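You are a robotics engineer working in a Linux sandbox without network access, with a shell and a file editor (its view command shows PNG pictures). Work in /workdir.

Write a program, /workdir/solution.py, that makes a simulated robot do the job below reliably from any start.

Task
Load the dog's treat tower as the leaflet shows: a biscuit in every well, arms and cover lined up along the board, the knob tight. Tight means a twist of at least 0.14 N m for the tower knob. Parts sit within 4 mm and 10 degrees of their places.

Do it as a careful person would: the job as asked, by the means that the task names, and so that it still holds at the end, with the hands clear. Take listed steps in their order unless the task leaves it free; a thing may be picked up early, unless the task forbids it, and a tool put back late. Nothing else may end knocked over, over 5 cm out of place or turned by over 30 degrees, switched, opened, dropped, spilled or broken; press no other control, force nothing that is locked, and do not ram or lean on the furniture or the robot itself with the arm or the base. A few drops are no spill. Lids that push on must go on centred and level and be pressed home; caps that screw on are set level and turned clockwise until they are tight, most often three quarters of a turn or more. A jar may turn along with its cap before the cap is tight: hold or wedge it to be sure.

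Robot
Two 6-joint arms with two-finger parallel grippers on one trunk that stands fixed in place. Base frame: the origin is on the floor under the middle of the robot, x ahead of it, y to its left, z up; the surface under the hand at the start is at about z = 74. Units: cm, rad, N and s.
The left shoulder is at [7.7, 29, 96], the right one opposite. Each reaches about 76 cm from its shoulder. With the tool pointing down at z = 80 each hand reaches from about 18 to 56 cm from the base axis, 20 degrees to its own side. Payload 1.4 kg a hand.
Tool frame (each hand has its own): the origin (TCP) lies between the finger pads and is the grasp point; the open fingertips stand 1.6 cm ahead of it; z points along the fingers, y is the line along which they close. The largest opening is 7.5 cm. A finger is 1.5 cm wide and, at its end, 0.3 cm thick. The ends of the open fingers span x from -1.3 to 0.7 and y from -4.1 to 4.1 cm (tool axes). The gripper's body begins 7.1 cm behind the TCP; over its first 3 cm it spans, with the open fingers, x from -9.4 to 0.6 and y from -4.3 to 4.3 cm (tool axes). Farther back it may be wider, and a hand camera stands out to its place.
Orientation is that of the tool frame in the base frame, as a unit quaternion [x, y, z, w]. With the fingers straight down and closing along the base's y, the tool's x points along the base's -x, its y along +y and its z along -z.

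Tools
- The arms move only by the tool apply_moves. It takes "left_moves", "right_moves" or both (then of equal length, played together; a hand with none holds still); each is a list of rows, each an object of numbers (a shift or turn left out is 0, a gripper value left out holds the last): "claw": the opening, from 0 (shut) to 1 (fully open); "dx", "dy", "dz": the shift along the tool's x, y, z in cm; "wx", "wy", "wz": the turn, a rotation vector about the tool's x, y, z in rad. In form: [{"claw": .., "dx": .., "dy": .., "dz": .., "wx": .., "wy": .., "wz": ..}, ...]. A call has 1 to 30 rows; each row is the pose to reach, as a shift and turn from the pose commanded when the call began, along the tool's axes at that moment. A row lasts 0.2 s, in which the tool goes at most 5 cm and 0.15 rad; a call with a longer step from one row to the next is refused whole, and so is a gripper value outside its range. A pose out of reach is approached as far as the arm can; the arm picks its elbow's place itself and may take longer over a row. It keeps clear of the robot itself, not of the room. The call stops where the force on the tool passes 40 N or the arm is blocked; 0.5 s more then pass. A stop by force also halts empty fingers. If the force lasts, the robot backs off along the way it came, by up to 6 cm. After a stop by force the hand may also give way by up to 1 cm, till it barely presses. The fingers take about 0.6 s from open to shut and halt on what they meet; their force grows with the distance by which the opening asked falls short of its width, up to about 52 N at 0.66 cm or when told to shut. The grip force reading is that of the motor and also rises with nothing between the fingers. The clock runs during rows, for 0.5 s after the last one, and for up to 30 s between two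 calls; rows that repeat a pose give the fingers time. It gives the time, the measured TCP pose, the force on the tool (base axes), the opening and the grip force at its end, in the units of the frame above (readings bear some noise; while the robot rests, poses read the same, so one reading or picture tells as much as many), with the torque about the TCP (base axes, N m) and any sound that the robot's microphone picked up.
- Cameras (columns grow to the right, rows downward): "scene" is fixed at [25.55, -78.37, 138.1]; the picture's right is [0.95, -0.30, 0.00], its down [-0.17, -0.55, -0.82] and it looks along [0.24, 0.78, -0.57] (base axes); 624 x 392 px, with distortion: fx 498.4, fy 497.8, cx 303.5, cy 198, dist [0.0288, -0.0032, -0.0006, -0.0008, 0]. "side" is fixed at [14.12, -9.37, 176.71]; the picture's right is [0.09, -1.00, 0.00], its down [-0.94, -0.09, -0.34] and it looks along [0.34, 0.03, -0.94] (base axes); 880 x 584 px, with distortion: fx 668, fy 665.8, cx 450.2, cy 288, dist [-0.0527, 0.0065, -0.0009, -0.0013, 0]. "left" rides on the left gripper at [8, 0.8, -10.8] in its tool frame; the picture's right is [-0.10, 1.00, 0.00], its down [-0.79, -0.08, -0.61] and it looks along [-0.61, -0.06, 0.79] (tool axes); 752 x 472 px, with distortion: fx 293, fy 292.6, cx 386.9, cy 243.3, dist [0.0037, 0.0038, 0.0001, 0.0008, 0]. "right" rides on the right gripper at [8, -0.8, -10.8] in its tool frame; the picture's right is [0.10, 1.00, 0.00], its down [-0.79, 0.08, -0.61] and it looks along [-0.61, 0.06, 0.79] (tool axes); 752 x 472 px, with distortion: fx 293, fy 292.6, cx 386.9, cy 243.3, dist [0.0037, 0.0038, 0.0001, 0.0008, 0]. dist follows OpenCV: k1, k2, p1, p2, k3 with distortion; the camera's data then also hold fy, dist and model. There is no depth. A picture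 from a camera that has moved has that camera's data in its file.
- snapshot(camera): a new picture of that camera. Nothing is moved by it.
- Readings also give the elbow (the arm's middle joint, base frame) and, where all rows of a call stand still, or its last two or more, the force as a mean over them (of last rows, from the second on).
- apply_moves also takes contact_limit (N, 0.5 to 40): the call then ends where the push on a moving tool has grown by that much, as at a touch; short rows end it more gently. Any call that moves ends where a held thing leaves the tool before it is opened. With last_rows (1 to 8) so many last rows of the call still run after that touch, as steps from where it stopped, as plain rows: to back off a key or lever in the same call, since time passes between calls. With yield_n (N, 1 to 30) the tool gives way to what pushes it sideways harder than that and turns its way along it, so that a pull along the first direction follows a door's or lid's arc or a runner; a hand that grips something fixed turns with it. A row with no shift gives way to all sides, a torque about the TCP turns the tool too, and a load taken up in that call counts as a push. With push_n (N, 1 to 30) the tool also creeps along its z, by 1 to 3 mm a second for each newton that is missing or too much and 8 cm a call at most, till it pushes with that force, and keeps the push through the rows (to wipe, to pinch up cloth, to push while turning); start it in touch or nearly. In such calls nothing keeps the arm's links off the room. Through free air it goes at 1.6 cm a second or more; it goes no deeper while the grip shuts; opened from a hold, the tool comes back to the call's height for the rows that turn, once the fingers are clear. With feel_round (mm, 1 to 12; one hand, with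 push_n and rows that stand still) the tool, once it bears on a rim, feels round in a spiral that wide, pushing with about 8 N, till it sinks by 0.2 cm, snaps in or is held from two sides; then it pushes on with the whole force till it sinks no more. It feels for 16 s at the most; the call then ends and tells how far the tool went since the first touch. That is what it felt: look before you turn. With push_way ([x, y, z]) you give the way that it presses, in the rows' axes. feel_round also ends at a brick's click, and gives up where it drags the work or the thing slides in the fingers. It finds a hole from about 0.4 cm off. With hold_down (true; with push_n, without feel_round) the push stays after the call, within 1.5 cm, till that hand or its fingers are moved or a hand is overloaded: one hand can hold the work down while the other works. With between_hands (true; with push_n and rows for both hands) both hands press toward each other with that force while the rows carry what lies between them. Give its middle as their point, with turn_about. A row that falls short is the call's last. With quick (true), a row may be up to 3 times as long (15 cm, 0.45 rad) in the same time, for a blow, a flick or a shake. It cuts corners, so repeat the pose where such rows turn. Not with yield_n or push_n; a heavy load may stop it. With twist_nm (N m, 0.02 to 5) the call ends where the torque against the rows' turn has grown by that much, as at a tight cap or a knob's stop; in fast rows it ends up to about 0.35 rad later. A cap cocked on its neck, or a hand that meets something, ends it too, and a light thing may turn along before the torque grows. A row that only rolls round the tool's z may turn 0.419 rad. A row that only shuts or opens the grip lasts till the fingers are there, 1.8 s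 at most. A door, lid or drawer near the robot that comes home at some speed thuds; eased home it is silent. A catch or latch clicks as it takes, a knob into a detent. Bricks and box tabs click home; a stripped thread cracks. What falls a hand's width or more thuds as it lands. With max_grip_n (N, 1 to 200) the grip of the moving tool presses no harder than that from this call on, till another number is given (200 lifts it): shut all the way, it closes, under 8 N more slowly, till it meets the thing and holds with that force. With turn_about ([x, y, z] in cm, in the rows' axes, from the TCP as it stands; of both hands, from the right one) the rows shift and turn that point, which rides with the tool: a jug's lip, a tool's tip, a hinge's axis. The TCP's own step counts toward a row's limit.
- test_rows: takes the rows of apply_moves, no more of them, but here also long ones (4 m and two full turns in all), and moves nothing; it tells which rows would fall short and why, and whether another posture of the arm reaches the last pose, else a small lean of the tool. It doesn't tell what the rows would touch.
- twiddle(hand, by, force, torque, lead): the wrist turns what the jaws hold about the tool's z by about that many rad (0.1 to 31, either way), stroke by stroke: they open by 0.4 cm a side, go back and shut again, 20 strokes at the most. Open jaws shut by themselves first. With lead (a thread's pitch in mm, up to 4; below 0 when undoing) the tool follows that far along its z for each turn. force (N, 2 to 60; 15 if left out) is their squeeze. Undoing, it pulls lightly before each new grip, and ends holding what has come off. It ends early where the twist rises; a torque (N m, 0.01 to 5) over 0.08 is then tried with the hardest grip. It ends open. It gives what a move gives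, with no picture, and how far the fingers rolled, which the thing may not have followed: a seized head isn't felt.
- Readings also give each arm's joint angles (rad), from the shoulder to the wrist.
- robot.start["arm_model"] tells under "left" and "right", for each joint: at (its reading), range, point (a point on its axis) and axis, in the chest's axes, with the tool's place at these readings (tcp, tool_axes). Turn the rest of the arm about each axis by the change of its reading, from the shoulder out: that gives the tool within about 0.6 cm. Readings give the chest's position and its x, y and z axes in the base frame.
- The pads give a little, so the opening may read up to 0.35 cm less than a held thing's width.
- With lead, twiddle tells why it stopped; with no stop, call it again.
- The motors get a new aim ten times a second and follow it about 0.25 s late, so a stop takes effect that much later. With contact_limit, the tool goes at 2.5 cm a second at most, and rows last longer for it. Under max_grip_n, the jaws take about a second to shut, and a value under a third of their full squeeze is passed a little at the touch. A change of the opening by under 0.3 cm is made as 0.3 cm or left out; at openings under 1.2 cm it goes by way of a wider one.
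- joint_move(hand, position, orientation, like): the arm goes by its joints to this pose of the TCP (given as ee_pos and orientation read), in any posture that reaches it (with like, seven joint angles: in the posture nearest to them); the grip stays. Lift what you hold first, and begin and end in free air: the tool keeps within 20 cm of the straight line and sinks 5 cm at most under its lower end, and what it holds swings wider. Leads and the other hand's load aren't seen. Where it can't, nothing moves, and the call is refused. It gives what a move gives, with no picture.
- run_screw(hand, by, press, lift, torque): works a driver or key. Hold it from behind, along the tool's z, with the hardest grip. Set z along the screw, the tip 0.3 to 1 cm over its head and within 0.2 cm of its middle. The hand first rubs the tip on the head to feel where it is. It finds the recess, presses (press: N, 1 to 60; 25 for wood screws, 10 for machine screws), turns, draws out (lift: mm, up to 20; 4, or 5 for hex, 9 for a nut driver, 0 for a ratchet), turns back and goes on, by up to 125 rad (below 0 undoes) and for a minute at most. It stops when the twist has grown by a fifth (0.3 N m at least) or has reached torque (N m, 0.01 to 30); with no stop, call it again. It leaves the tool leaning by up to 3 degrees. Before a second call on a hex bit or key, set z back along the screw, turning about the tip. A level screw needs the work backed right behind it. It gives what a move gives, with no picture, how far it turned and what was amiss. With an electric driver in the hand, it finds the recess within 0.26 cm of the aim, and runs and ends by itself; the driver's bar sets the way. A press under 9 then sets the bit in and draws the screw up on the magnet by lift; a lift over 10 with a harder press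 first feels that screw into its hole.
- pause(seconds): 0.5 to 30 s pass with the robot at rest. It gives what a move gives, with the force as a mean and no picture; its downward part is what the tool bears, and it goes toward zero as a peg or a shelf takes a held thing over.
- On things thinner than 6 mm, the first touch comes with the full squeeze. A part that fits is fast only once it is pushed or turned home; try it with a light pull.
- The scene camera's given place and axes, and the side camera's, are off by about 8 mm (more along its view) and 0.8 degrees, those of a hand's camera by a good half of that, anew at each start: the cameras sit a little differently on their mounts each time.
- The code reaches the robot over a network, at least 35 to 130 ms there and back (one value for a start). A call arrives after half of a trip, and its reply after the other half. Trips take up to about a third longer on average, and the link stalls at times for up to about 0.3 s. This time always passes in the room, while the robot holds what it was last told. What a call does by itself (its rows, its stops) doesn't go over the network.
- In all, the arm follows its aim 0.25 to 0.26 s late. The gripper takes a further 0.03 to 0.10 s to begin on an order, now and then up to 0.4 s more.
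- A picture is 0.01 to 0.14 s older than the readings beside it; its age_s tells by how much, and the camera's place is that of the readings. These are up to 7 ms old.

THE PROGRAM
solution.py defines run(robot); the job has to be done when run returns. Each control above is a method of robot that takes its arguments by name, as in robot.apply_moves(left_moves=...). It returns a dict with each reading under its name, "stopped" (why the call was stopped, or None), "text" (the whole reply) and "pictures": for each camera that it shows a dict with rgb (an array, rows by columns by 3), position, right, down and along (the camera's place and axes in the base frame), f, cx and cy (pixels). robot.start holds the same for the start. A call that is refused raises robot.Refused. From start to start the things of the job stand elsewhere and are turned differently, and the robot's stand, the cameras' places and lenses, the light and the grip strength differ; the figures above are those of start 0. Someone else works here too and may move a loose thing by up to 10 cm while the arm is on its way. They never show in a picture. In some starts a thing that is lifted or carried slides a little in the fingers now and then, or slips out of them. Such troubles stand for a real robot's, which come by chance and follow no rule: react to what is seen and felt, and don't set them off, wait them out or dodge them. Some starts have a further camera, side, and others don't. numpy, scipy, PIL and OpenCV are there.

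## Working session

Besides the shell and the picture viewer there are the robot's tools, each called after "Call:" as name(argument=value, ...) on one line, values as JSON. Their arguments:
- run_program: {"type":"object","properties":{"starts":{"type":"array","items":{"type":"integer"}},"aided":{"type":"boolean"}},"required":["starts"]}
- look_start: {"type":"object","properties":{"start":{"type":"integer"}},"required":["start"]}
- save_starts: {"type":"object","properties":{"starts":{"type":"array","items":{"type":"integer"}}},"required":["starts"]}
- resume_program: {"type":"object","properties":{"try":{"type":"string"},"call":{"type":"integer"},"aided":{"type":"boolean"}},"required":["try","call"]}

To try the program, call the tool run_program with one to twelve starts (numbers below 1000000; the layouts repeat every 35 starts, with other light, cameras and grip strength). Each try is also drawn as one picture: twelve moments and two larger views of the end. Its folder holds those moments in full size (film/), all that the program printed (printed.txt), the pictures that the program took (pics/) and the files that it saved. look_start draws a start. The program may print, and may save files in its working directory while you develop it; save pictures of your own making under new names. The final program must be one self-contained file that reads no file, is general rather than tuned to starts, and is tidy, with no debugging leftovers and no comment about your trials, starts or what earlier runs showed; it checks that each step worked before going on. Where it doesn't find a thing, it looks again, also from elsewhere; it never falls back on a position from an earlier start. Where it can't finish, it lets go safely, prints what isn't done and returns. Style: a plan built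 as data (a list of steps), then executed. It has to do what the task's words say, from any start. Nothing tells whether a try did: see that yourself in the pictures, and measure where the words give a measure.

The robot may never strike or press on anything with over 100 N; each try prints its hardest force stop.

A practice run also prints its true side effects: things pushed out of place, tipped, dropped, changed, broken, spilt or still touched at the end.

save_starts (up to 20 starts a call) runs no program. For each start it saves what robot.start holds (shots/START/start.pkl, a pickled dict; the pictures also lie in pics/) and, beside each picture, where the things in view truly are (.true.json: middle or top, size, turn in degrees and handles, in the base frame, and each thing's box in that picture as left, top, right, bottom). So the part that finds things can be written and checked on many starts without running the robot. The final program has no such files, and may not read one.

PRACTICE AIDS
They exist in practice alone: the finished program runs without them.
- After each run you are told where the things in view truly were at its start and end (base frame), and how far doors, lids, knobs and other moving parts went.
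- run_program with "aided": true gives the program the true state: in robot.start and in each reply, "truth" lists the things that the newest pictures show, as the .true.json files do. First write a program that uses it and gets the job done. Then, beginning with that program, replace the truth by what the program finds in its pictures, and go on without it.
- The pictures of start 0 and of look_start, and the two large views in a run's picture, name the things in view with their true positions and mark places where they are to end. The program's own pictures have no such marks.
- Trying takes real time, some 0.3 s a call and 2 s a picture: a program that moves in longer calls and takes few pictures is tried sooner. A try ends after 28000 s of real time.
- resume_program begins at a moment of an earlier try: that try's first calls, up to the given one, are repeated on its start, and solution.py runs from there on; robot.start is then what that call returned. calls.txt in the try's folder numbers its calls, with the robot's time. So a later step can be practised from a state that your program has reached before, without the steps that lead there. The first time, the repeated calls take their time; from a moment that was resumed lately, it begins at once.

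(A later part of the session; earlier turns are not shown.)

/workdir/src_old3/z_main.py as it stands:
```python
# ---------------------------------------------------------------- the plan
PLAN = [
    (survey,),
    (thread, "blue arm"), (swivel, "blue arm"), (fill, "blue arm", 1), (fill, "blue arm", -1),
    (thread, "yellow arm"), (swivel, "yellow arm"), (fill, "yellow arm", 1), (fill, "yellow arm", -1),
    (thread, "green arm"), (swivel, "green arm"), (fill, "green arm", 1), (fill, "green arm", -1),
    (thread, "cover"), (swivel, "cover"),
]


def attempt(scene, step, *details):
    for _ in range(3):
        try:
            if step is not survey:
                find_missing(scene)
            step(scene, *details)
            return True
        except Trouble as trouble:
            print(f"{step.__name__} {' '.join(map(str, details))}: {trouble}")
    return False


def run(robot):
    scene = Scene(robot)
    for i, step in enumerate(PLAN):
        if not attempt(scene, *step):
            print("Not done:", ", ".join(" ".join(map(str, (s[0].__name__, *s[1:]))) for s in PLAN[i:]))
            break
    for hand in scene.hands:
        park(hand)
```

```bash
cd /workdir && cat src/d_arm.py src/e_hand.py
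```

```text
# ---------------------------------------------------------------- kinematics
def cross(a, b):
    return np.array([a[1] * b[2] - a[2] * b[1], a[2] * b[0] - a[0] * b[2], a[0] * b[1] - a[1] * b[0]])


def angle_about(axis, a, b):
    """The turn about an axis that leads from one direction to another."""
    return np.arctan2(axis @ cross(a, b), a @ b - (a @ axis) * (b @ axis))


class Chain:
    """The six moving joints of one arm: swing, shoulder, elbow, and the wrist's pitch, yaw and roll."""

    def __init__(self, start, side):
        model = start["arm_model"][side]
        chest = pose(start["chest position"], np.array(start["chest axes"]).T)
        self.moving = [i for i, (low, high) in enumerate(model["range"]) if high > low]
        self.rest = np.array(model["at"])[self.moving]
        self.low, self.high = np.array(model["range"])[self.moving].T
        self.points = p = carry(chest, np.array(model["point"])[self.moving])
        axes = np.array(model["axis"])[self.moving] @ chest[:3, :3].T
        self.axes = a = axes / np.linalg.norm(axes, axis=1)[:, None]
        self.tool = chest @ pose(model["tcp"], Rotation.from_matrix(np.array(model["tool_axes"]).T).as_matrix())
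        self.wrist = p[5] + a[5] * ((p[4] - p[5]) @ a[5])

    def links(self, q):
        """How each link has moved from its rest."""
        T, out = np.eye(4), []
        for point, axis, angle in zip(self.points, self.axes, q - self.rest):
            R = turn(axis * angle)
            T = T @ pose(point - R @ point, R)
            out.append(T)
        return np.array(out)

    def forward(self, q):
        return self.links(q)[-1] @ self.tool

    def joints(self, q):
        """The tool's pose, and each joint's place and axis."""
        links = self.links(q)
        places = np.einsum("nij,nj->ni", links[:, :3, :3], self.points) + links[:, :3, 3]
        return links[-1] @ self.tool, places, np.einsum("nij,nj->ni", links[:, :3, :3], self.axes)

    def jacobian(self, q):
        T, places, axes = self.joints(q)
        return T, np.vstack([np.cross(axes, T[:3, 3] - places).T, axes.T])

    def solve(self, target):
        """The joint angles for a pose, elbow up; the arm stretches toward one that is too far."""
        p, a = self.points, self.axes
        motion = target @ inverse(self.tool)
        wrist = carry(motion, self.wrist)
        swing = angle_about(a[0], self.wrist - p[0], wrist - p[0])
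        back = turn(-swing * a[0])
        wrist, R = back @ (wrist - p[0]) + p[0], back @ motion[:3, :3]
        along = R @ a[5]
        sideways = a[1] * np.sign(cross(a[4], a[5]) @ a[1])
        yaw = np.arcsin(np.clip(along @ sideways, -1, 1)) - np.arcsin(a[5] @ sideways)
        yawed = turn(a[4] * yaw)
        pitch = angle_about(a[1], yawed @ a[5], along)
        pitched = turn(a[1] * pitch)
        roll = angle_about(a[5], a[4], (pitched @ yawed).T @ R @ a[4])
        span = wrist - pitched @ (self.wrist - p[3]) - p[1]
        upper, fore = p[2] - p[1], p[3] - p[2]
        bend = np.arccos(np.clip((span @ span - upper @ upper - fore @ fore) / (2 * length(upper) * length(fore)), -1, 1))
        elbow = bend - angle_about(a[1], upper, fore)
        shoulder = angle_about(a[1], upper + turn(a[1] * elbow) @ fore, span)
        return self.rest + [swing, shoulder, elbow, pitch - shoulder - elbow, yaw, roll]

    def room(self, q):
        """How far the joints are from their stops, and the elbow from being straight."""
        return min((q - self.low).min(), (self.high - q).min(), (q[2] - STRAIGHT) / 2)


STRAIGHT = 0.34


# ---------------------------------------------------------------- motion
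# For each joint: stiffness (N cm/rad), half the band in which friction holds it, how far it sags,
# half its backlash, and the scatter of a small step (rad).
STIFFNESS = np.array([8000, 8000, 8000, 1000, 1000, 1000.0])
FRICTION = np.array([0.007, 0.027, 0.015, 0.017, 0.014, 0.014])
SAG = np.array([0, 0.006, 0.003, 0.0015, 0.001, 0])
BACKLASH = np.array([0.001, 0, 0, 0, 0.0025, 0.0015])
SCATTER = np.array([0.0012, 0.004, 0.005, 0.003, 0.0015, 0.0015])


class Trouble(Exception):
    """A step didn't go as planned."""


def between(a, b, shift=4.0, angle=0.12):
    """Poses on the straight way from a to b, no more than so far apart."""
    step = twist(a, b)
    n = max(1, int(np.ceil(max(length(step[:3]) / shift, length(step[3:]) / angle))))
    return [twisted(a, step * (i + 1) / n) for i in range(n)]


def eased(a, b, shift=4.0, angle=0.12):
    """The same way, slowing down toward its end."""
    step = twist(a, b)
    n = int(np.ceil(1.5 * max(length(step[:3]) / shift, length(step[3:]) / angle))) + 2
    t = (np.arange(n) + 1) / n
    return [twisted(a, step * k) for k in t * t * (3 - 2 * t)]


def gripper(tool, gap):
    """The two fingers and the palm."""
    fingers = [Body("finger", pose((0, s * gap / 2, 0)), FINGERS[s], "dark", tool) for s in (-1, 1)]
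    return fingers + [Body("palm", pose(), PALM, None, tool)]


class Hand:
    """One arm: where its tool truly is, and moves that allow for its soft, sticking joints."""

    def __init__(self, robot, side):
        self.robot, self.side, self.sign = robot, side, 1 if side == "left" else -1
        self.chain = Chain(robot.start, side)
        self.base = self.chain.points[0] * (1, 1, 0)
        self.offset, self.shift, self.fix = np.zeros(6), np.zeros(3), np.zeros(6)
        self.lead = {1: FRICTION - SAG, -1: -FRICTION - SAG}
        self.links = self.chain.rest
        self.held = None
        self.tool = Body("tool", pose())
        mount = inverse(self.reading(robot.start)) @ camera_pose(robot.start["pictures"][side])
        self.camera = Body("camera", mount, parent=self.tool)
        self.read(robot.start)
        self.home, self.aim, self.adrift = self.motors, self.chain.forward(self.motors), True

    def reading(self, reply):
        return pose(reply[self.side + "_ee_pos"], Rotation.from_quat(reply[self.side + "_orientation"]).as_matrix())

    def read(self, reply):
        """Takes over the readings; the tool's place refines the coarse joint angles."""
        q = np.array(reply[self.side + "_joint angles"])[self.chain.moving]
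        T, J = self.chain.jacobian(q)
        weighed = J.T * np.repeat([1 / 0.02, 1 / 0.0015], 3) ** 2
        self.motors = q + np.linalg.solve(weighed @ J + np.eye(6) / 0.0008 ** 2, weighed @ twist(T, self.reading(reply)))
        self.links = np.clip(self.links, self.motors - BACKLASH, self.motors + BACKLASH)
        self.gap, self.squeeze = reply[self.side + "_finger_gap"], reply[self.side + "_grip_force"]
        self.torque = reply[self.side + "_wrist_torque"]
        self.tool.local = twisted(self.modelled(), self.fix)

    def adjust(self, offset):
        """Sets the joints' offsets. Those of the wrist leave the tool's place at the start as it was read."""
        turned = self.chain.forward(self.home + offset * (0, 0, 0, 1, 1, 1))
        self.offset, self.shift = offset, twist(turned, self.chain.forward(self.home))[:3]
        self.forget()

    def forget(self):
        """Drops the correction from the last picture, which holds only nearby."""
        self.fix = np.zeros(6)
        self.tool.local = self.modelled()

    def modelled(self, links=None):
        return shifted(self.chain.forward((self.links if links is None else links) + self.offset), self.shift)

    def angles(self, T):
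        return self.chain.solve(shifted(twisted(T, -self.fix), -self.shift)) - self.offset

    def room(self, T):
        return self.chain.room(self.angles(T))

    def outward(self, p):
        return np.arctan2(p[1] - self.base[1], p[0] - self.base[0])

    def picture(self):
        return self.robot.snapshot(camera=self.side)["pictures"][self.side]

    def bend(self, q, force=(0, 0, 0)):
        """How far the aim must lead the joints to bear what is held, and to push with a force."""
        T, J = self.chain.jacobian(q)
        wrench = np.r_[force, 0, 0, 0.0]
        if self.held:
            lift = UP * self.held.shape.weight
            wrench += np.r_[lift, cross(T[:3, :3] @ self.held.local[:3, 3], lift)]
        return J.T @ wrench / STIFFNESS

    def centred(self, q):
        """The aim at which friction holds the motors at q most surely."""
        return q + (self.lead[1] + self.lead[-1]) / 2 + self.bend(q)

    def synchronise(self):
        """In free air, makes the commanded pose known again by commanding the present one."""
        aim = self.chain.forward(self.centred(self.motors))
        reply = self.robot.joint_move(hand=self.side, position=aim[:3, 3].tolist(),
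                                      orientation=Rotation.from_matrix(aim[:3, :3]).as_quat().tolist())
        self.aim, self.adrift = aim, False
        self.read(reply)

    def send(self, aims, gap=None, **options):
        """Commands joint angles, a row each, and with them an opening."""
        rows, last = [], self.aim
        for q in aims:
            T = self.chain.forward(np.clip(q, self.chain.low, self.chain.high))
            rows += between(last, T, 4.8, 0.14)
            last = T
        for first in range(0, len(rows), 30):
            moves = []
            for T in rows[first:first + 30]:
                step = inverse(self.aim) @ T
                numbers = np.r_[step[:3, 3], turn_vector(step[:3, :3])].tolist()
                moves.append(dict(zip(("dx", "dy", "dz", "wx", "wy", "wz"), numbers)))
                if gap is not None:
                    moves[-1]["claw"] = gap / FULL_GAP
            self.command(moves, T, **options)

    def command(self, moves, aim, **options):
        reply = self.robot.apply_moves(**{self.side + "_moves": moves}, **options)
        self.aim = self.reading(reply) if reply["stopped"] else aim
        self.read(reply)
        if self.held and "left the tool" in (reply["stopped"] or ""):
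            self.lose()
        if "out of reach" in reply["text"]:
            self.aim, self.adrift = self.chain.forward(self.centred(self.motors)), True
            raise Trouble(f"the {self.side} hand fell short")
        if reply["stopped"]:
            raise Trouble(reply["stopped"])

    def lose(self):
        self.held.lose()
        self.held = None

    def aims(self, path, force=(0, 0, 0)):
        """Aims that lead each joint along a path by its friction and its backlash."""
        trail, slack, out = self.links, self.motors - self.links, []
        for q in path:
            trail = np.clip(trail, q - 0.002, q + 0.002)
            way = np.where(np.abs(q - trail) > 0.001, np.sign(q - trail), 0)
            slack = np.where(way, way * BACKLASH, slack)
            lead = (self.lead[1] * (1 + way) + self.lead[-1] * (1 - way)) / 2
            out.append(q + slack + lead + self.bend(q, force))
        return out, way, q + slack

    def run(self, path, gap=None, free=True):
        """Follows a path of joint angles; in free air, learns each joint's lead from where it stops."""
        before = self.motors
        aims, way, motors = self.aims(path)
        aims += [aims[-1], self.centred(motors)]
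        self.links = path[-1]
        self.send(aims, gap)
        if free and not self.adrift:
            short = np.clip(motors - self.motors, -0.012, 0.012)
            rate = np.where(np.abs(motors - before) > 0.015, 0.4, 0.15)
            for s in (1, -1):
                self.lead[s] = self.lead[s] + short * rate * np.where(way == s, 1, 0.3 * np.abs(way))

    def follow(self, poses, gap=None, free=True):
        path = [self.angles(T) for T in poses]
        if min(self.chain.room(q) for q in path) < min(-0.04, self.chain.room(self.links) - 0.02):
            raise Trouble(f"the {self.side} hand doesn't reach that far")
        self.run(path, gap, free)

    def move(self, target, gap=None, free=True, pace=4.0):
        self.follow(eased(self.tool.pose, target, pace), gap, free)

    def settle(self, target, across=0.1, height=0.2, angle=0.025, body=None, tries=6):
        """Small steps, by the joints that make them best, till the tool or what it holds is at a pose."""
        body = body or self.tool
        allowed = np.array([across, across, height, angle, angle, 1.5 * angle])
        for attempt in range(tries + 1):
            miss = twist(body.pose, target) / allowed
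            if max(length(miss[:2]), abs(miss[2]), length(miss[3:5]), abs(miss[5])) < 1:
                return True
            if attempt < tries:
                T, J = self.chain.jacobian(self.links + self.offset)
                J[:3] += np.cross(J[3:].T, body.place - self.tool.place).T
                self.run([self.links + surest_step(J / allowed[:, None], miss)] * 2)
        return False

    def dip(self, depth):
        """Goes down, or up, by the shoulder alone: that keeps the tool from straying, and presses only lightly."""
        slope = self.chain.jacobian(self.links + self.offset)[1][2, 1]
        path = [self.links - np.eye(6)[1] * k * depth / slope for k in (0.25, 0.5, 0.75, 1, 1)]
        aims = self.aims(path, -UP * (depth > 0))[0]
        self.links = path[-1]
        self.send(aims)

    def grip(self, gap):
        """Opens or shuts the fingers where they are."""
        for _ in range(3):
            before = self.gap
            self.command([{"claw": gap / FULL_GAP}], self.aim)
            if abs(self.gap - gap) < 0.15 or abs(self.gap - before) < 0.05:
                break

    def grip_lightly(self, width):
        """Holds a brittle thing with a few newtons.

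        Asked for less than the thing's width, the gripper may squeeze fully. So it is asked for the smallest
        change that it doesn't leave out; it makes that as 0.3 cm, which ends just inside the width.
        """
        self.grip(width + 0.17)
        start = self.gap
        for change in (0.2, 0.22):
            self.grip(start - change)
            if self.gap < start - 0.1:
                break


def surest_step(J, miss):
    """The joint steps that leave the least miss, counting the scatter of each joint that is moved."""
    best, least = None, np.inf
    for choice in range(1, 64):
        moved = (choice >> np.arange(6)) & 1 > 0
        step = np.zeros(6)
        step[moved] = np.linalg.solve(J[:, moved].T @ J[:, moved] + 100 * np.eye(moved.sum()), J[:, moved].T @ miss)
        left = length(miss - J @ step) ** 2 + ((J * SCATTER)[:, moved] ** 2).sum()
        if left < least and np.abs(step[moved]).min() > 0.0012:
            best, least = step, left
    return np.zeros(6) if best is None else best
```

```bash
cd /workdir && cat src/f_scene.py
```

```text
# ---------------------------------------------------------------- the scene
# Places for the left hand (the right one mirrors them): x, y, z, heading and tilt in degrees, opening.
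PARK = (32, 36, 100, 0, 10, FULL_GAP)
LOOKOUTS = [(38, 14, 101, -20, 5, 0.0), (46, 10, 99, -25, 18, FULL_GAP), (52, 17, 94, -30, 36, 3.0),
            (49, 34, 99, 0, 18, 0.0), PARK]
LYING = np.array([1, 1, 0, 0, 0, 0.08])
HAND_DOUBT = np.array([0.3, 0.3, 0.3, 0.007, 0.007, 0.007])
OFFSET_DOUBT = np.repeat([0.006, 0.05], 3)
SYMMETRY = {"board": 2, "arm": 2, "cover": 2, "biscuit": 24, "knob": 24}


def station(hand, place):
    x, y, z, yaw, tilt, _ = place
    return tool_pose((x, y * hand.sign, z), np.radians(yaw) * hand.sign, np.radians(tilt))


class Thing(Body):
    """A part of the job. Its parent is the tool that holds it or the part it sits on; on the table it has none."""

    def __init__(self, name, kind, colour):
        super().__init__(name, pose(), SHAPES[kind], colour)
        self.kind, self.known = kind, False

    @property
    def held(self):
        return self.parent is not None and self.parent.name == "tool"

    def lay(self, T, parent=None):
        self.parent, self.known = parent, True
        self.local = T if parent is None else inverse(parent.pose) @ T

    def lose(self):
        """Notes that it is gone from its place, and has to be looked for."""
        self.local, self.parent, self.known = flat(*self.place[:2], TABLE, yaw_of(self.pose)), None, False

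    def face(self, yaw):
        """Renames its axes, so that x points as nearly to a heading as its symmetry allows."""
        off = yaw - yaw_of(self.pose)
        self.local = self.local @ flat(0, 0, 0, off - wrap(off, 2 * np.pi / SYMMETRY[self.kind]))

    def leeway(self):
        """How far a picture may correct its pose."""
        if self.parent is None:
            return LYING * (0.5, 0.5, 1, 1, 1, 0.4 * self.shape.long)
        if self.held:
            return np.array([0.5, 0.2, 0.4, 0.02, 0.08 if self.shape.long else 0.02, 0.02])
        if self.kind == "biscuit":
            return np.array([0.3, 0.3, 0.2, 0, 0, 0])
        return np.array([0, 0, 0.1 * (self.kind == "knob"), 0, 0, 0.08])

    def guesses(self):
        """Where else it may be, after a slide in the fingers or a turn on the post."""
        if self.held:
            return [self.local @ pose((x, 0, z), turn([0, pitch, 0])) for x in (-1, 0, 1) for z in (0, -0.6)
                    for pitch in (-0.3, -0.15, 0, 0.15, 0.3)]
        return [self.local @ flat(0, 0, 0, yaw) for yaw in np.radians(np.arange(0, 180, 10)) if self.shape.long]


class Shot(View):
    """A hand's picture that keeps its own copy of the hand, so that the hand may move on."""

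    def __init__(self, hand, picture):
        self.hand, self.picture, self.links, self.gap = hand, picture, hand.links, hand.gap
        self.tool = Body("tool", hand.tool.pose, doubt=HAND_DOUBT)
        super().__init__(picture, Body("camera", hand.camera.local, parent=self.tool), gripper(self.tool, hand.gap))

    def reset(self):
        self.tool.local, self.camera.local = self.hand.modelled(self.links), self.hand.camera.local


def fit_mount(hand, shots):
    """Finds from the fingers' outlines where the camera sits on the hand."""
    camera = Body("camera", pose())
    tool = Body("tool", inverse(hand.camera.local), parent=camera, doubt=[0.5, 0.5, 0.5, 0.006, 0.006, 0.006])
    views = [View(shot.picture, camera, gripper(tool, shot.gap)) for shot in shots]
    fit({view: view.blockers[:2] for view in views}, reach=18)
    hand.camera.local = inverse(tool.local)


def fit_offsets(hands, board, seen):
    """Finds the joints' offsets from tool poses seen relative to the board; returns the board's pose."""
    def misses(x):
        for hand, offset in zip(hands, x[3:].reshape(2, 6)):
            hand.adjust(offset)
        rows = [twist(shot.hand.modelled(shot.links), flat(x[0], x[1], TABLE, x[2]) @ T) for shot, T in seen.items()]
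        return np.r_[(np.array(rows) / np.repeat([0.2, 0.006], 3)).ravel(), x[3:] / np.tile(OFFSET_DOUBT, 2)]

    start = np.r_[board.place[:2], yaw_of(board.pose), hands[0].offset, hands[1].offset]
    x = least_squares(misses, start, loss="soft_l1", x_scale=np.r_[1, 1, np.full(13, 0.02)]).x
    misses(x)
    return flat(x[0], x[1], TABLE, x[2])


class Scene:
    """The hands and the things of the job, as the hand cameras have seen them."""

    def __init__(self, robot):
        self.robot = robot
        self.hands = [Hand(robot, "left"), Hand(robot, "right")]
        self.board = Thing("board", "board", "wood")
        self.post = Body("post", pose(), SHAPES["post"], "steel", self.board)
        self.parts = {name: Thing(name, kind, colour) for name, kind, colour in (
            ("blue arm", "arm", "blue"), ("yellow arm", "arm", "yellow"), ("green arm", "arm", "green"),
            ("cover", "cover", "white"), ("knob", "knob", "red"))}
        self.biscuits = [Thing("biscuit", "biscuit", "biscuit") for _ in range(6)]
        self.things = [self.board, *self.parts.values(), *self.biscuits]

    def bodies(self, *without):
        known = [thing for thing in self.things if thing.known and thing not in without]
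        return known + [self.post] * (self.board in known)

    def stack(self):
        """The arms and the cover that are on the post."""
        return [part for part in self.parts.values() if part.parent is self.board and part.shape.long]

    def top(self):
        """The height of the stack's top above the table."""
        return BOARD_H + sum(part.shape.height for part in self.stack())

    def board_in(self, shot):
        """The tool's pose relative to the board, if the shot shows the board well."""
        board = Thing("board", "board", "wood")
        shot.reset()
        for T, _ in sightings(shot, board, [], 1):
            board.lay(T)
            board.doubt, shot.tool.doubt = LYING * 2, HAND_DOUBT * 6
            shown = {shot: [board, Body("post", pose(), SHAPES["post"], "steel", board)]}
            fit(shown, reach=18)
            fit(shown, reach=18)
            shot.tool.doubt = HAND_DOUBT
            if board.support > 0.5 and board.seen > 40:
                if not self.board.known:
                    self.board.lay(board.pose)
                flip = np.pi * (abs(wrap(yaw_of(board.pose) - yaw_of(self.board.pose))) > np.pi / 2)
                return inverse(board.pose @ flat(0, 0, 0, flip)) @ shot.tool.pose
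        return None

    def calibrate(self, shots):
        """Finds the cameras' mounts, the joints' offsets and all things; says whether the shots agree."""
        for thing in self.things:
            thing.known = False
        for hand in self.hands:
            fit_mount(hand, [shot for shot in shots if shot.hand is hand])
        for _ in range(2):
            seen = {shot: T for shot in shots if (T := self.board_in(shot)) is not None}
            if len({shot.hand for shot in seen}) < 2:
                return False
            self.board.lay(fit_offsets(self.hands, self.board, seen))
        for shot in shots:
            shot.reset()
        self.refine(shots)
        self.locate(self.things[1:], shots)
        for shot in shots:
            shot.tool.doubt = HAND_DOUBT * 3
        self.refine(shots)
        agree = all(e.misses(2.0)[2].sum() > 0.45 * e.weight.sum()
                    for e in self.edges if e.body is self.board and e.weight.sum() > 30)
        back = inverse(self.board.pose)
        change = fit_offsets(self.hands, self.board, {shot: back @ shot.tool.pose for shot in shots}) @ back
        for thing in self.things:
            thing.local = change @ thing.local
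        return agree

    def locate(self, things, views):
        """Searches the views for things that lie on the table."""
        for thing in things:
            thing.known = False
        doubts = {node: node.doubt for view in views for node in view.camera.chain()}
        for node in doubts:
            node.doubt = np.zeros(6)
        for colour in dict.fromkeys(thing.colour for thing in things):
            wanted = [thing for thing in things if thing.colour == colour]
            others = self.bodies()
            found = [s for view in views for s in sightings(view, wanted[0], others, len(wanted) + 2)]
            tried = []
            for T, _ in sorted(found, key=lambda s: -s[1]):
                if not wanted or len(tried) > 12 or any(length(twist(T, other) * (1, 1, 1, 8, 8, 8)) < 1.2 for other in tried):
                    continue
                tried.append(T)
                thing, yaw = wanted[0], yaw_of(wanted[0].pose)
                thing.parent, thing.local, thing.doubt = None, T, LYING
                thing.face(yaw)
                fit({view: [thing] for view in views}, self.bodies(), reach=14)
                apart = clearance(thing.place + UP * 0.5, self.bodies()) > 1.0
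                if thing.support > 0.45 and thing.seen > 4 and apart:
                    wanted.pop(0).known = True
        for node, doubt in doubts.items():
            node.doubt = doubt

    def refine(self, views, reach=14):
        """Fits the cameras and the known things; what the views don't bear out stays where it was."""
        bodies = self.bodies()
        before = {body: body.local for body in bodies}
        for thing in self.things:
            thing.doubt = thing.leeway()
        self.edges = fit({view: bodies for view in views}, reach=reach)
        tower = [self.board, *self.stack()]
        seen = sum(part.seen for part in tower)
        self.board.support = max(self.board.support, sum(part.support * part.seen for part in tower) / (seen + 1e-9))
        self.board.seen = seen
        for body, local in before.items():
            if body.support < 0.3 or body.seen < 4:
                body.local = local

    def reconsider(self, thing, view):
        """Tries other poses for a thing that is held or on the post, and keeps the one that fits best."""
        best, most = thing.local, thing.support + 0.05
        doubts = {node: node.doubt for node in thing.chain()[1:] + view.camera.chain()}
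        for node in doubts:
            node.doubt = np.zeros(6)
        for thing.local in thing.guesses():
            fit({view: [thing]}, self.bodies(thing), reach=17)
            if thing.support > most and thing.seen > 8:
                best, most = thing.local, thing.support
        thing.local = best
        for node, doubt in doubts.items():
            node.doubt = doubt

    def look(self, hand, *wanted):
        """Corrects a hand and the things from a picture, and searches it for what has been moved."""
        view = View(hand.picture(), hand.camera, gripper(hand.tool, hand.gap))
        start, hand.tool.doubt = hand.tool.local, HAND_DOUBT
        self.refine([view], 17)
        odd = [thing for thing in self.things if thing.parent is None and (
            thing in wanted and not (thing.known and thing.support > 0.55)
            or thing.known and thing.seen > 12 and thing.support < 0.25)]
        if odd:
            hand.tool.local = start
            for thing in odd:
                local, support = thing.local, thing.support * thing.known
                self.locate([thing], [view])
                if support > max(0.35, thing.support * thing.known):
                    thing.lay(local)
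            self.refine([view], 17)
        for thing in wanted:
            if thing.parent and self.board.known and thing.support < 0.42 and thing.seen > 8:
                self.reconsider(thing, view)
                self.refine([view], 17)
        hand.tool.doubt = np.zeros(6)
        hand.fix = twist(hand.modelled(), hand.tool.pose)
        for thing in wanted:
            if not thing.known or thing.support < 0.3:
                thing.known = thing.parent is not None and not thing.held
                raise Trouble(f"the {thing.name} isn't where it was")
```

```bash
cd /workdir && cat src/g_plan.py src/z_main.py
```

```text
# ---------------------------------------------------------------- planning
TILTS = np.radians([15, 20, 25, 30, 35, 40, 45, 48, 51, 54])
TURNS = np.radians(np.arange(0, 360, 10))
TIP = np.array([0.7, 0.0, 1.6])
HIGH = 92.5
STAND_EDGE = (14.5, 84.0)
TRAIL = 12.0
SKEW, CAGE = np.radians(30), 2 * END_R + 0.3
# For each kind of thing: the fingertips' height above its foot, and the tilt (degrees) that suits it.
HOLDS = {"arm": (0.3, 25), "cover": (0.3, 25), "biscuit": (0.35, 42), "knob": (0.7, 45)}
WIDTHS = {"arm": WAIST, "cover": WAIST, "biscuit": 3.0, "knob": 3.9}


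def clearance(points, bodies):
    """How far points stay from the bodies, which are taken to reach down to the table."""
    least, points = 5.0, np.atleast_2d(points)
    for body in bodies:
        local = carry(inverse(body.pose), points)
        for solid in body.shape.solids:
            near = local[np.linalg.norm((local - solid.middle)[:, :2], axis=1) < solid.radius + 2.5]
            if len(near):
                least = min(least, (near @ solid.uppers[:, :3].T + solid.uppers[:, 3]).max(1).min())
    return least


def pinch(point, tilt, yaw=0.0):
    """The tool's pose with the lowest corner of its fingertips at a point."""
    T = tool_pose(point, yaw, tilt)
    return shifted(T, -T[:3, :3] @ TIP)


def shortfall(margin, least, ample):
    return np.inf if margin < least else 4 * max(0.0, 1 - margin / ample) ** 2


def strain(hand, T, lift=0.0):
    """The cost of reaching a pose, and the one above it."""
    room = hand.room(T)
    return shortfall(min(room, hand.room(shifted(T, UP * lift))) if lift and room > 0 else room, 0.0, 0.3)


def body_gap(hand, T, gap):
    """How far the gripper stays outside the zones that the robot keeps free around its stand and its shoulder."""
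    points = carry(hand.chain.forward(hand.angles(T)), gripper_points(gap, hand.sign)[1])
    stand = np.linalg.norm((points[:, ::2] - STAND_EDGE).clip(0), axis=1).min() - 2.4
    return min(stand, np.linalg.norm((points - hand.base)[:, :2], axis=1).min() - 8.5)


def crowding(hand, T, gap, bodies, touched=()):
    """The cost of the gripper's nearness to things; its fingers may come close to those that are touched."""
    fingers, rest = (carry(T, points) for points in gripper_points(gap, hand.sign))
    near = clearance(fingers, [body for body in bodies if body not in touched])
    far = min(clearance(rest, bodies), rest[:, 2].min() - TABLE)
    return shortfall(near, 0.15, 0.8) + shortfall(far, 0.4, 2.0) + shortfall(body_gap(hand, T, gap), 0.0, 1.5)


def leaning(tilt, liked):
    return ((np.degrees(tilt) - liked) / 20) ** 2


def easiest(options, further):
    """The cheapest of (cost, option) pairs; the further cost is worked out only where it may matter."""
    least, best = np.inf, None
    for cost, option in sorted(options, key=lambda pair: pair[0]):
        if cost < least and (total := cost + further(option)) < least:
            least, best = total, option
    return least, best


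def grips(thing):
    """Ways to hold a thing, each a cost and the tool's pose in the thing's frame."""
    height, liked = HOLDS[thing.kind]
    return [(leaning(tilt, liked), pinch((-0.3, 0, height), tilt)) for tilt in TILTS]


def openings(thing):
    return [round(WIDTHS[thing.kind] + more, 1) for more in (2.0, 1.2)]


def best_pick(scene, hand, thing, grip, at):
    """The cost of taking a thing that lies at a pose, and the turn and the opening to take it with."""
    turns = np.arange(SYMMETRY[thing.kind]) * 2 * np.pi / SYMMETRY[thing.kind]
    costs = [(strain(hand, at @ flat(0, 0, 0, a) @ grip, 4.0), a) for a in turns]
    options = [(cost + 0.5 * i, (a, gap)) for cost, a in costs for i, gap in enumerate(openings(thing))]
    return easiest(options, lambda o: crowding(hand, at @ flat(0, 0, 0, o[0]) @ grip, o[1], scene.bodies(thing)))


class Goal:
    """Where a thing may be let go: poses in a body's frame (or the base's), each with its cost."""

    def __init__(self, body, lift, options):
        self.body, self.lift, self.options = body, lift, options

    def pose(self, local):
        return self.body.pose @ local if self.body else local

    def best(self, scene, hand, thing, grip):
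        """The cost of bringing a thing here with a grip, and the pose to give it."""
        options = [(cost + strain(hand, self.pose(T) @ grip, self.lift), T) for cost, T in self.options]
        gap, touched = openings(thing)[1], [self.body] + [p for p in scene.things if p.parent is not None]
        return easiest(options, lambda T: crowding(hand, self.pose(T) @ grip, gap, scene.bodies(thing), touched))


def best_carry(scene, thing, goal, at=None):
    """The cost of the best way to take a thing (and bring it to a goal), and its hand, grip, turn and opening."""
    picks = []
    for hand in scene.hands:
        for cost, grip in grips(thing):
            more, how = best_pick(scene, hand, thing, grip, thing.pose if at is None else at)
            if how:
                picks.append((cost + more, (hand, grip, *how)))
    return easiest(picks, lambda way: goal.best(scene, way[0], thing, way[1])[0] if goal else 0.0)


def room_at(scene, thing, T):
    """How far a thing that lay at a pose would be from the others."""
    rim = np.vstack([solid.points[::4] for solid in thing.shape.solids]) * (1, 1, 0)
    return clearance(carry(T, rim), scene.bodies(thing))


def free_spots(scene, thing, goal=None):
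    """Bare places on the table, each with the cost of taking the thing from there on to a goal."""
    spots = [flat(x, y, TABLE, yaw) for x in range(30, 56, 5) for y in range(-30, 31, 5)
             for yaw in (TURNS[:18:3] if thing.shape.long else [0])]
    spots = [T for T in spots if T[0, 3] > 34 * thing.shape.long and room_at(scene, thing, T) > 2.0]
    costs = [best_carry(scene, thing, goal, T)[0] if goal else 0.0 for T in spots]
    turns = TURNS[::18] if thing.shape.long else TURNS[::2]
    return Goal(None, 3.0, [(cost, T @ flat(0, 0, 0, yaw)) for cost, T in zip(costs, spots) if cost < np.inf
                            for yaw in turns])


def trailed(T, way, distance):
    """Where a part comes to lie when its end at -x is drawn so far toward a heading."""
    yaw = way + np.pi + 2 * np.arctan(np.tan(wrap(yaw_of(T) - way - np.pi) / 2) * np.exp(-distance / TRAIL))
    return flat(*(carry(T, (-WELL_AT, 0, 0)) + heading(way) * distance + heading(yaw) * WELL_AT), yaw)


def best_drag(scene, part):
    """The cost of the best way to draw a part to where it can be taken, and its hand, first pose, shift and outcome."""
    options = []
    for hand in scene.hands:
        for T in (part.pose, part.pose @ flat(0, 0, 0, np.pi)):
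            end = carry(T, (-WELL_AT, 0, part.shape.height - 0.9))
            poses = [(leaning(tilt, 40), pinch(end, tilt, hand.outward(end))) for tilt in TILTS]
            cost, first = easiest(poses, lambda P: strain(hand, P, 3.0) + crowding(hand, P, 0.0, scene.bodies(part)))
            options += [(cost + 0.2 * distance, (hand, first, T, hand.outward(end) + np.pi + aside, distance))
                        for aside in np.linspace(-0.8, 0.8, 5) for distance in (5, 8, 11, 14)]

    def further(option):
        hand, first, T, way, distance = option
        if min(room_at(scene, part, trailed(T, way, d)) for d in np.linspace(2, distance, 5)) < 0.8:
            return np.inf
        last = shifted(first, heading(way) * distance)
        return (strain(hand, last, 3.0) + crowding(hand, last, 0.0, scene.bodies(part))
                + best_carry(scene, part, None, trailed(T, way, distance))[0])

    return easiest(options, further)


def askew(part):
    return wrap(yaw_of(part.local), np.pi)


class Sweep:
    """The fingers' way along with a part's near end, around the post: behind that end to push it, or else around it."""

    def __init__(self, scene, hand, height, start, end, tilt, pushing):
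        self.scene, self.hand, self.height, self.start, self.end, self.tilt = scene, hand, height, start, end, tilt
        self.way = np.sign(end - start) * pushing
        self.gap = 0.0 if pushing else FULL_GAP

    def pose(self, yaw, back=0.0):
        T = self.scene.board.pose @ flat(0, 0, self.height, yaw)
        centre = carry(T, (-WELL_AT, 0, 0))
        toward = yaw_of(T) + np.clip(wrap(self.hand.outward(centre) - yaw_of(T)), -SKEW, SKEW)
        return pinch(carry(flat(*centre, toward), (-0.35 - back, self.way * (END_R + 0.45), 0)), self.tilt, toward)

    def entry(self):
        """Where the fingers come down, clear of the part."""
        return self.pose(self.start - 0.2 * self.way, 0.0 if self.way else END_R)

    def path(self):
        return [self.pose(yaw) for yaw in np.linspace(self.start, self.end, int(abs(self.end - self.start) / 0.09) + 2)]


def best_sweep(scene, height, yaw, pushed=None):
    """The cost of the best way to bring what lies at a turn in line, and that way."""
    sweeps = [Sweep(scene, hand, height, start, end, tilt, pushed is not None)
              for hand in scene.hands for end in (0, np.pi) for tilt in TILTS[1:]
              for start in (end + wrap(yaw - end), end + wrap(yaw + np.pi - end)) if abs(start - end) < 2.2]
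    options = [(leaning(s.tilt, 42) + 0.5 * abs(s.start - s.end)
                + max(strain(s.hand, T, 3.0) for T in (s.entry(), s.pose(s.start), s.pose(s.end))), s) for s in sweeps]
    touched = [thing for thing in scene.things if thing.parent is not None] + [scene.board]

    def further(s):
        landing = crowding(s.hand, s.entry(), s.gap, scene.bodies(), [scene.board, pushed] if pushed else touched)
        return max(landing, *(crowding(s.hand, T, s.gap, scene.bodies(), touched) for T in s.path()[::-4]))

    return easiest(options, further)



class Stroke:
    """The fingers' way around the knob on the post, clockwise through an arc that faces the hand's shoulder."""

    def __init__(self, scene, hand, tilt, arc):
        self.knob, self.hand, self.tilt, self.arc = scene.parts["knob"], hand, tilt, arc

    def pose(self, turned):
        yaw = self.hand.outward(self.knob.place) + self.arc / 2 - turned
        return flat(*self.knob.place, yaw) @ pinch((-0.3, 0, HOLDS["knob"][0]), self.tilt)

    def path(self, start, end):
        return [self.pose(turned) for turned in np.linspace(start, end, int(abs(end - start) / 0.07) + 3)[1:]]


def best_stroke(scene):
    """The cost of the best way to turn the knob, and that way."""
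    strokes = [Stroke(scene, hand, tilt, arc) for hand in scene.hands for tilt in np.radians(np.arange(25, 66, 5))
               for arc in np.radians([90, 75, 60, 45, 30])]
    options = [(leaning(s.tilt, 42) + 5 / s.arc + max(strain(s.hand, s.pose(t), 3.0) for t in (0, s.arc)), s) for s in strokes]
    gap, touched = openings(scene.parts["knob"])[0], [scene.board, scene.post, *scene.parts.values()]
    return easiest(options, lambda s: max(crowding(s.hand, T, gap, scene.bodies(), touched) for T in s.path(0, s.arc)[::-4]))
# ---------------------------------------------------------------- the plan
PLAN = [
    ("look the table over", survey),
    ("blue arm onto the post", thread, "blue arm"),
    ("blue arm in line", line_up, 3.0),
    ("first biscuit into the blue arm", fill, "blue arm", 1),
    ("second biscuit into the blue arm", fill, "blue arm", -1),
    ("yellow arm onto the post", thread, "yellow arm"),
    ("yellow arm in line", line_up, 3.0),
    ("first biscuit into the yellow arm", fill, "yellow arm", 1),
    ("second biscuit into the yellow arm", fill, "yellow arm", -1),
    ("green arm onto the post", thread, "green arm"),
    ("green arm in line", line_up, 3.0),
    ("first biscuit into the green arm", fill, "green arm", 1),
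    ("second biscuit into the green arm", fill, "green arm", -1),
    ("cover onto the post", thread, "cover"),
    ("arms and cover in line", line_up, 1.5),
    ("knob onto the stud", set_knob),
    ("knob tight", tighten),
]
ATTEMPTS = 6


def attempt(scene, title, step, *details):
    """Carries out a step; after trouble it sorts itself out and begins the step again."""
    for _ in range(ATTEMPTS):
        try:
            if step not in (survey, withdraw):
                free_hands(scene)
                find_missing(scene)
            step(scene, *details)
            return True
        except (Trouble, scene.robot.Refused) as trouble:
            print(f"{title}: {trouble}")
    return False


def run(robot):
    scene = Scene(robot)
    steps = list(PLAN)
    while steps and attempt(scene, *steps[0]):
        steps.pop(0)
    if not attempt(scene, "hands clear", withdraw):
        steps.append(("hands clear",))
    print("Not done: " + ", ".join(step[0] for step in steps) if steps else "The treat tower is loaded.")
```

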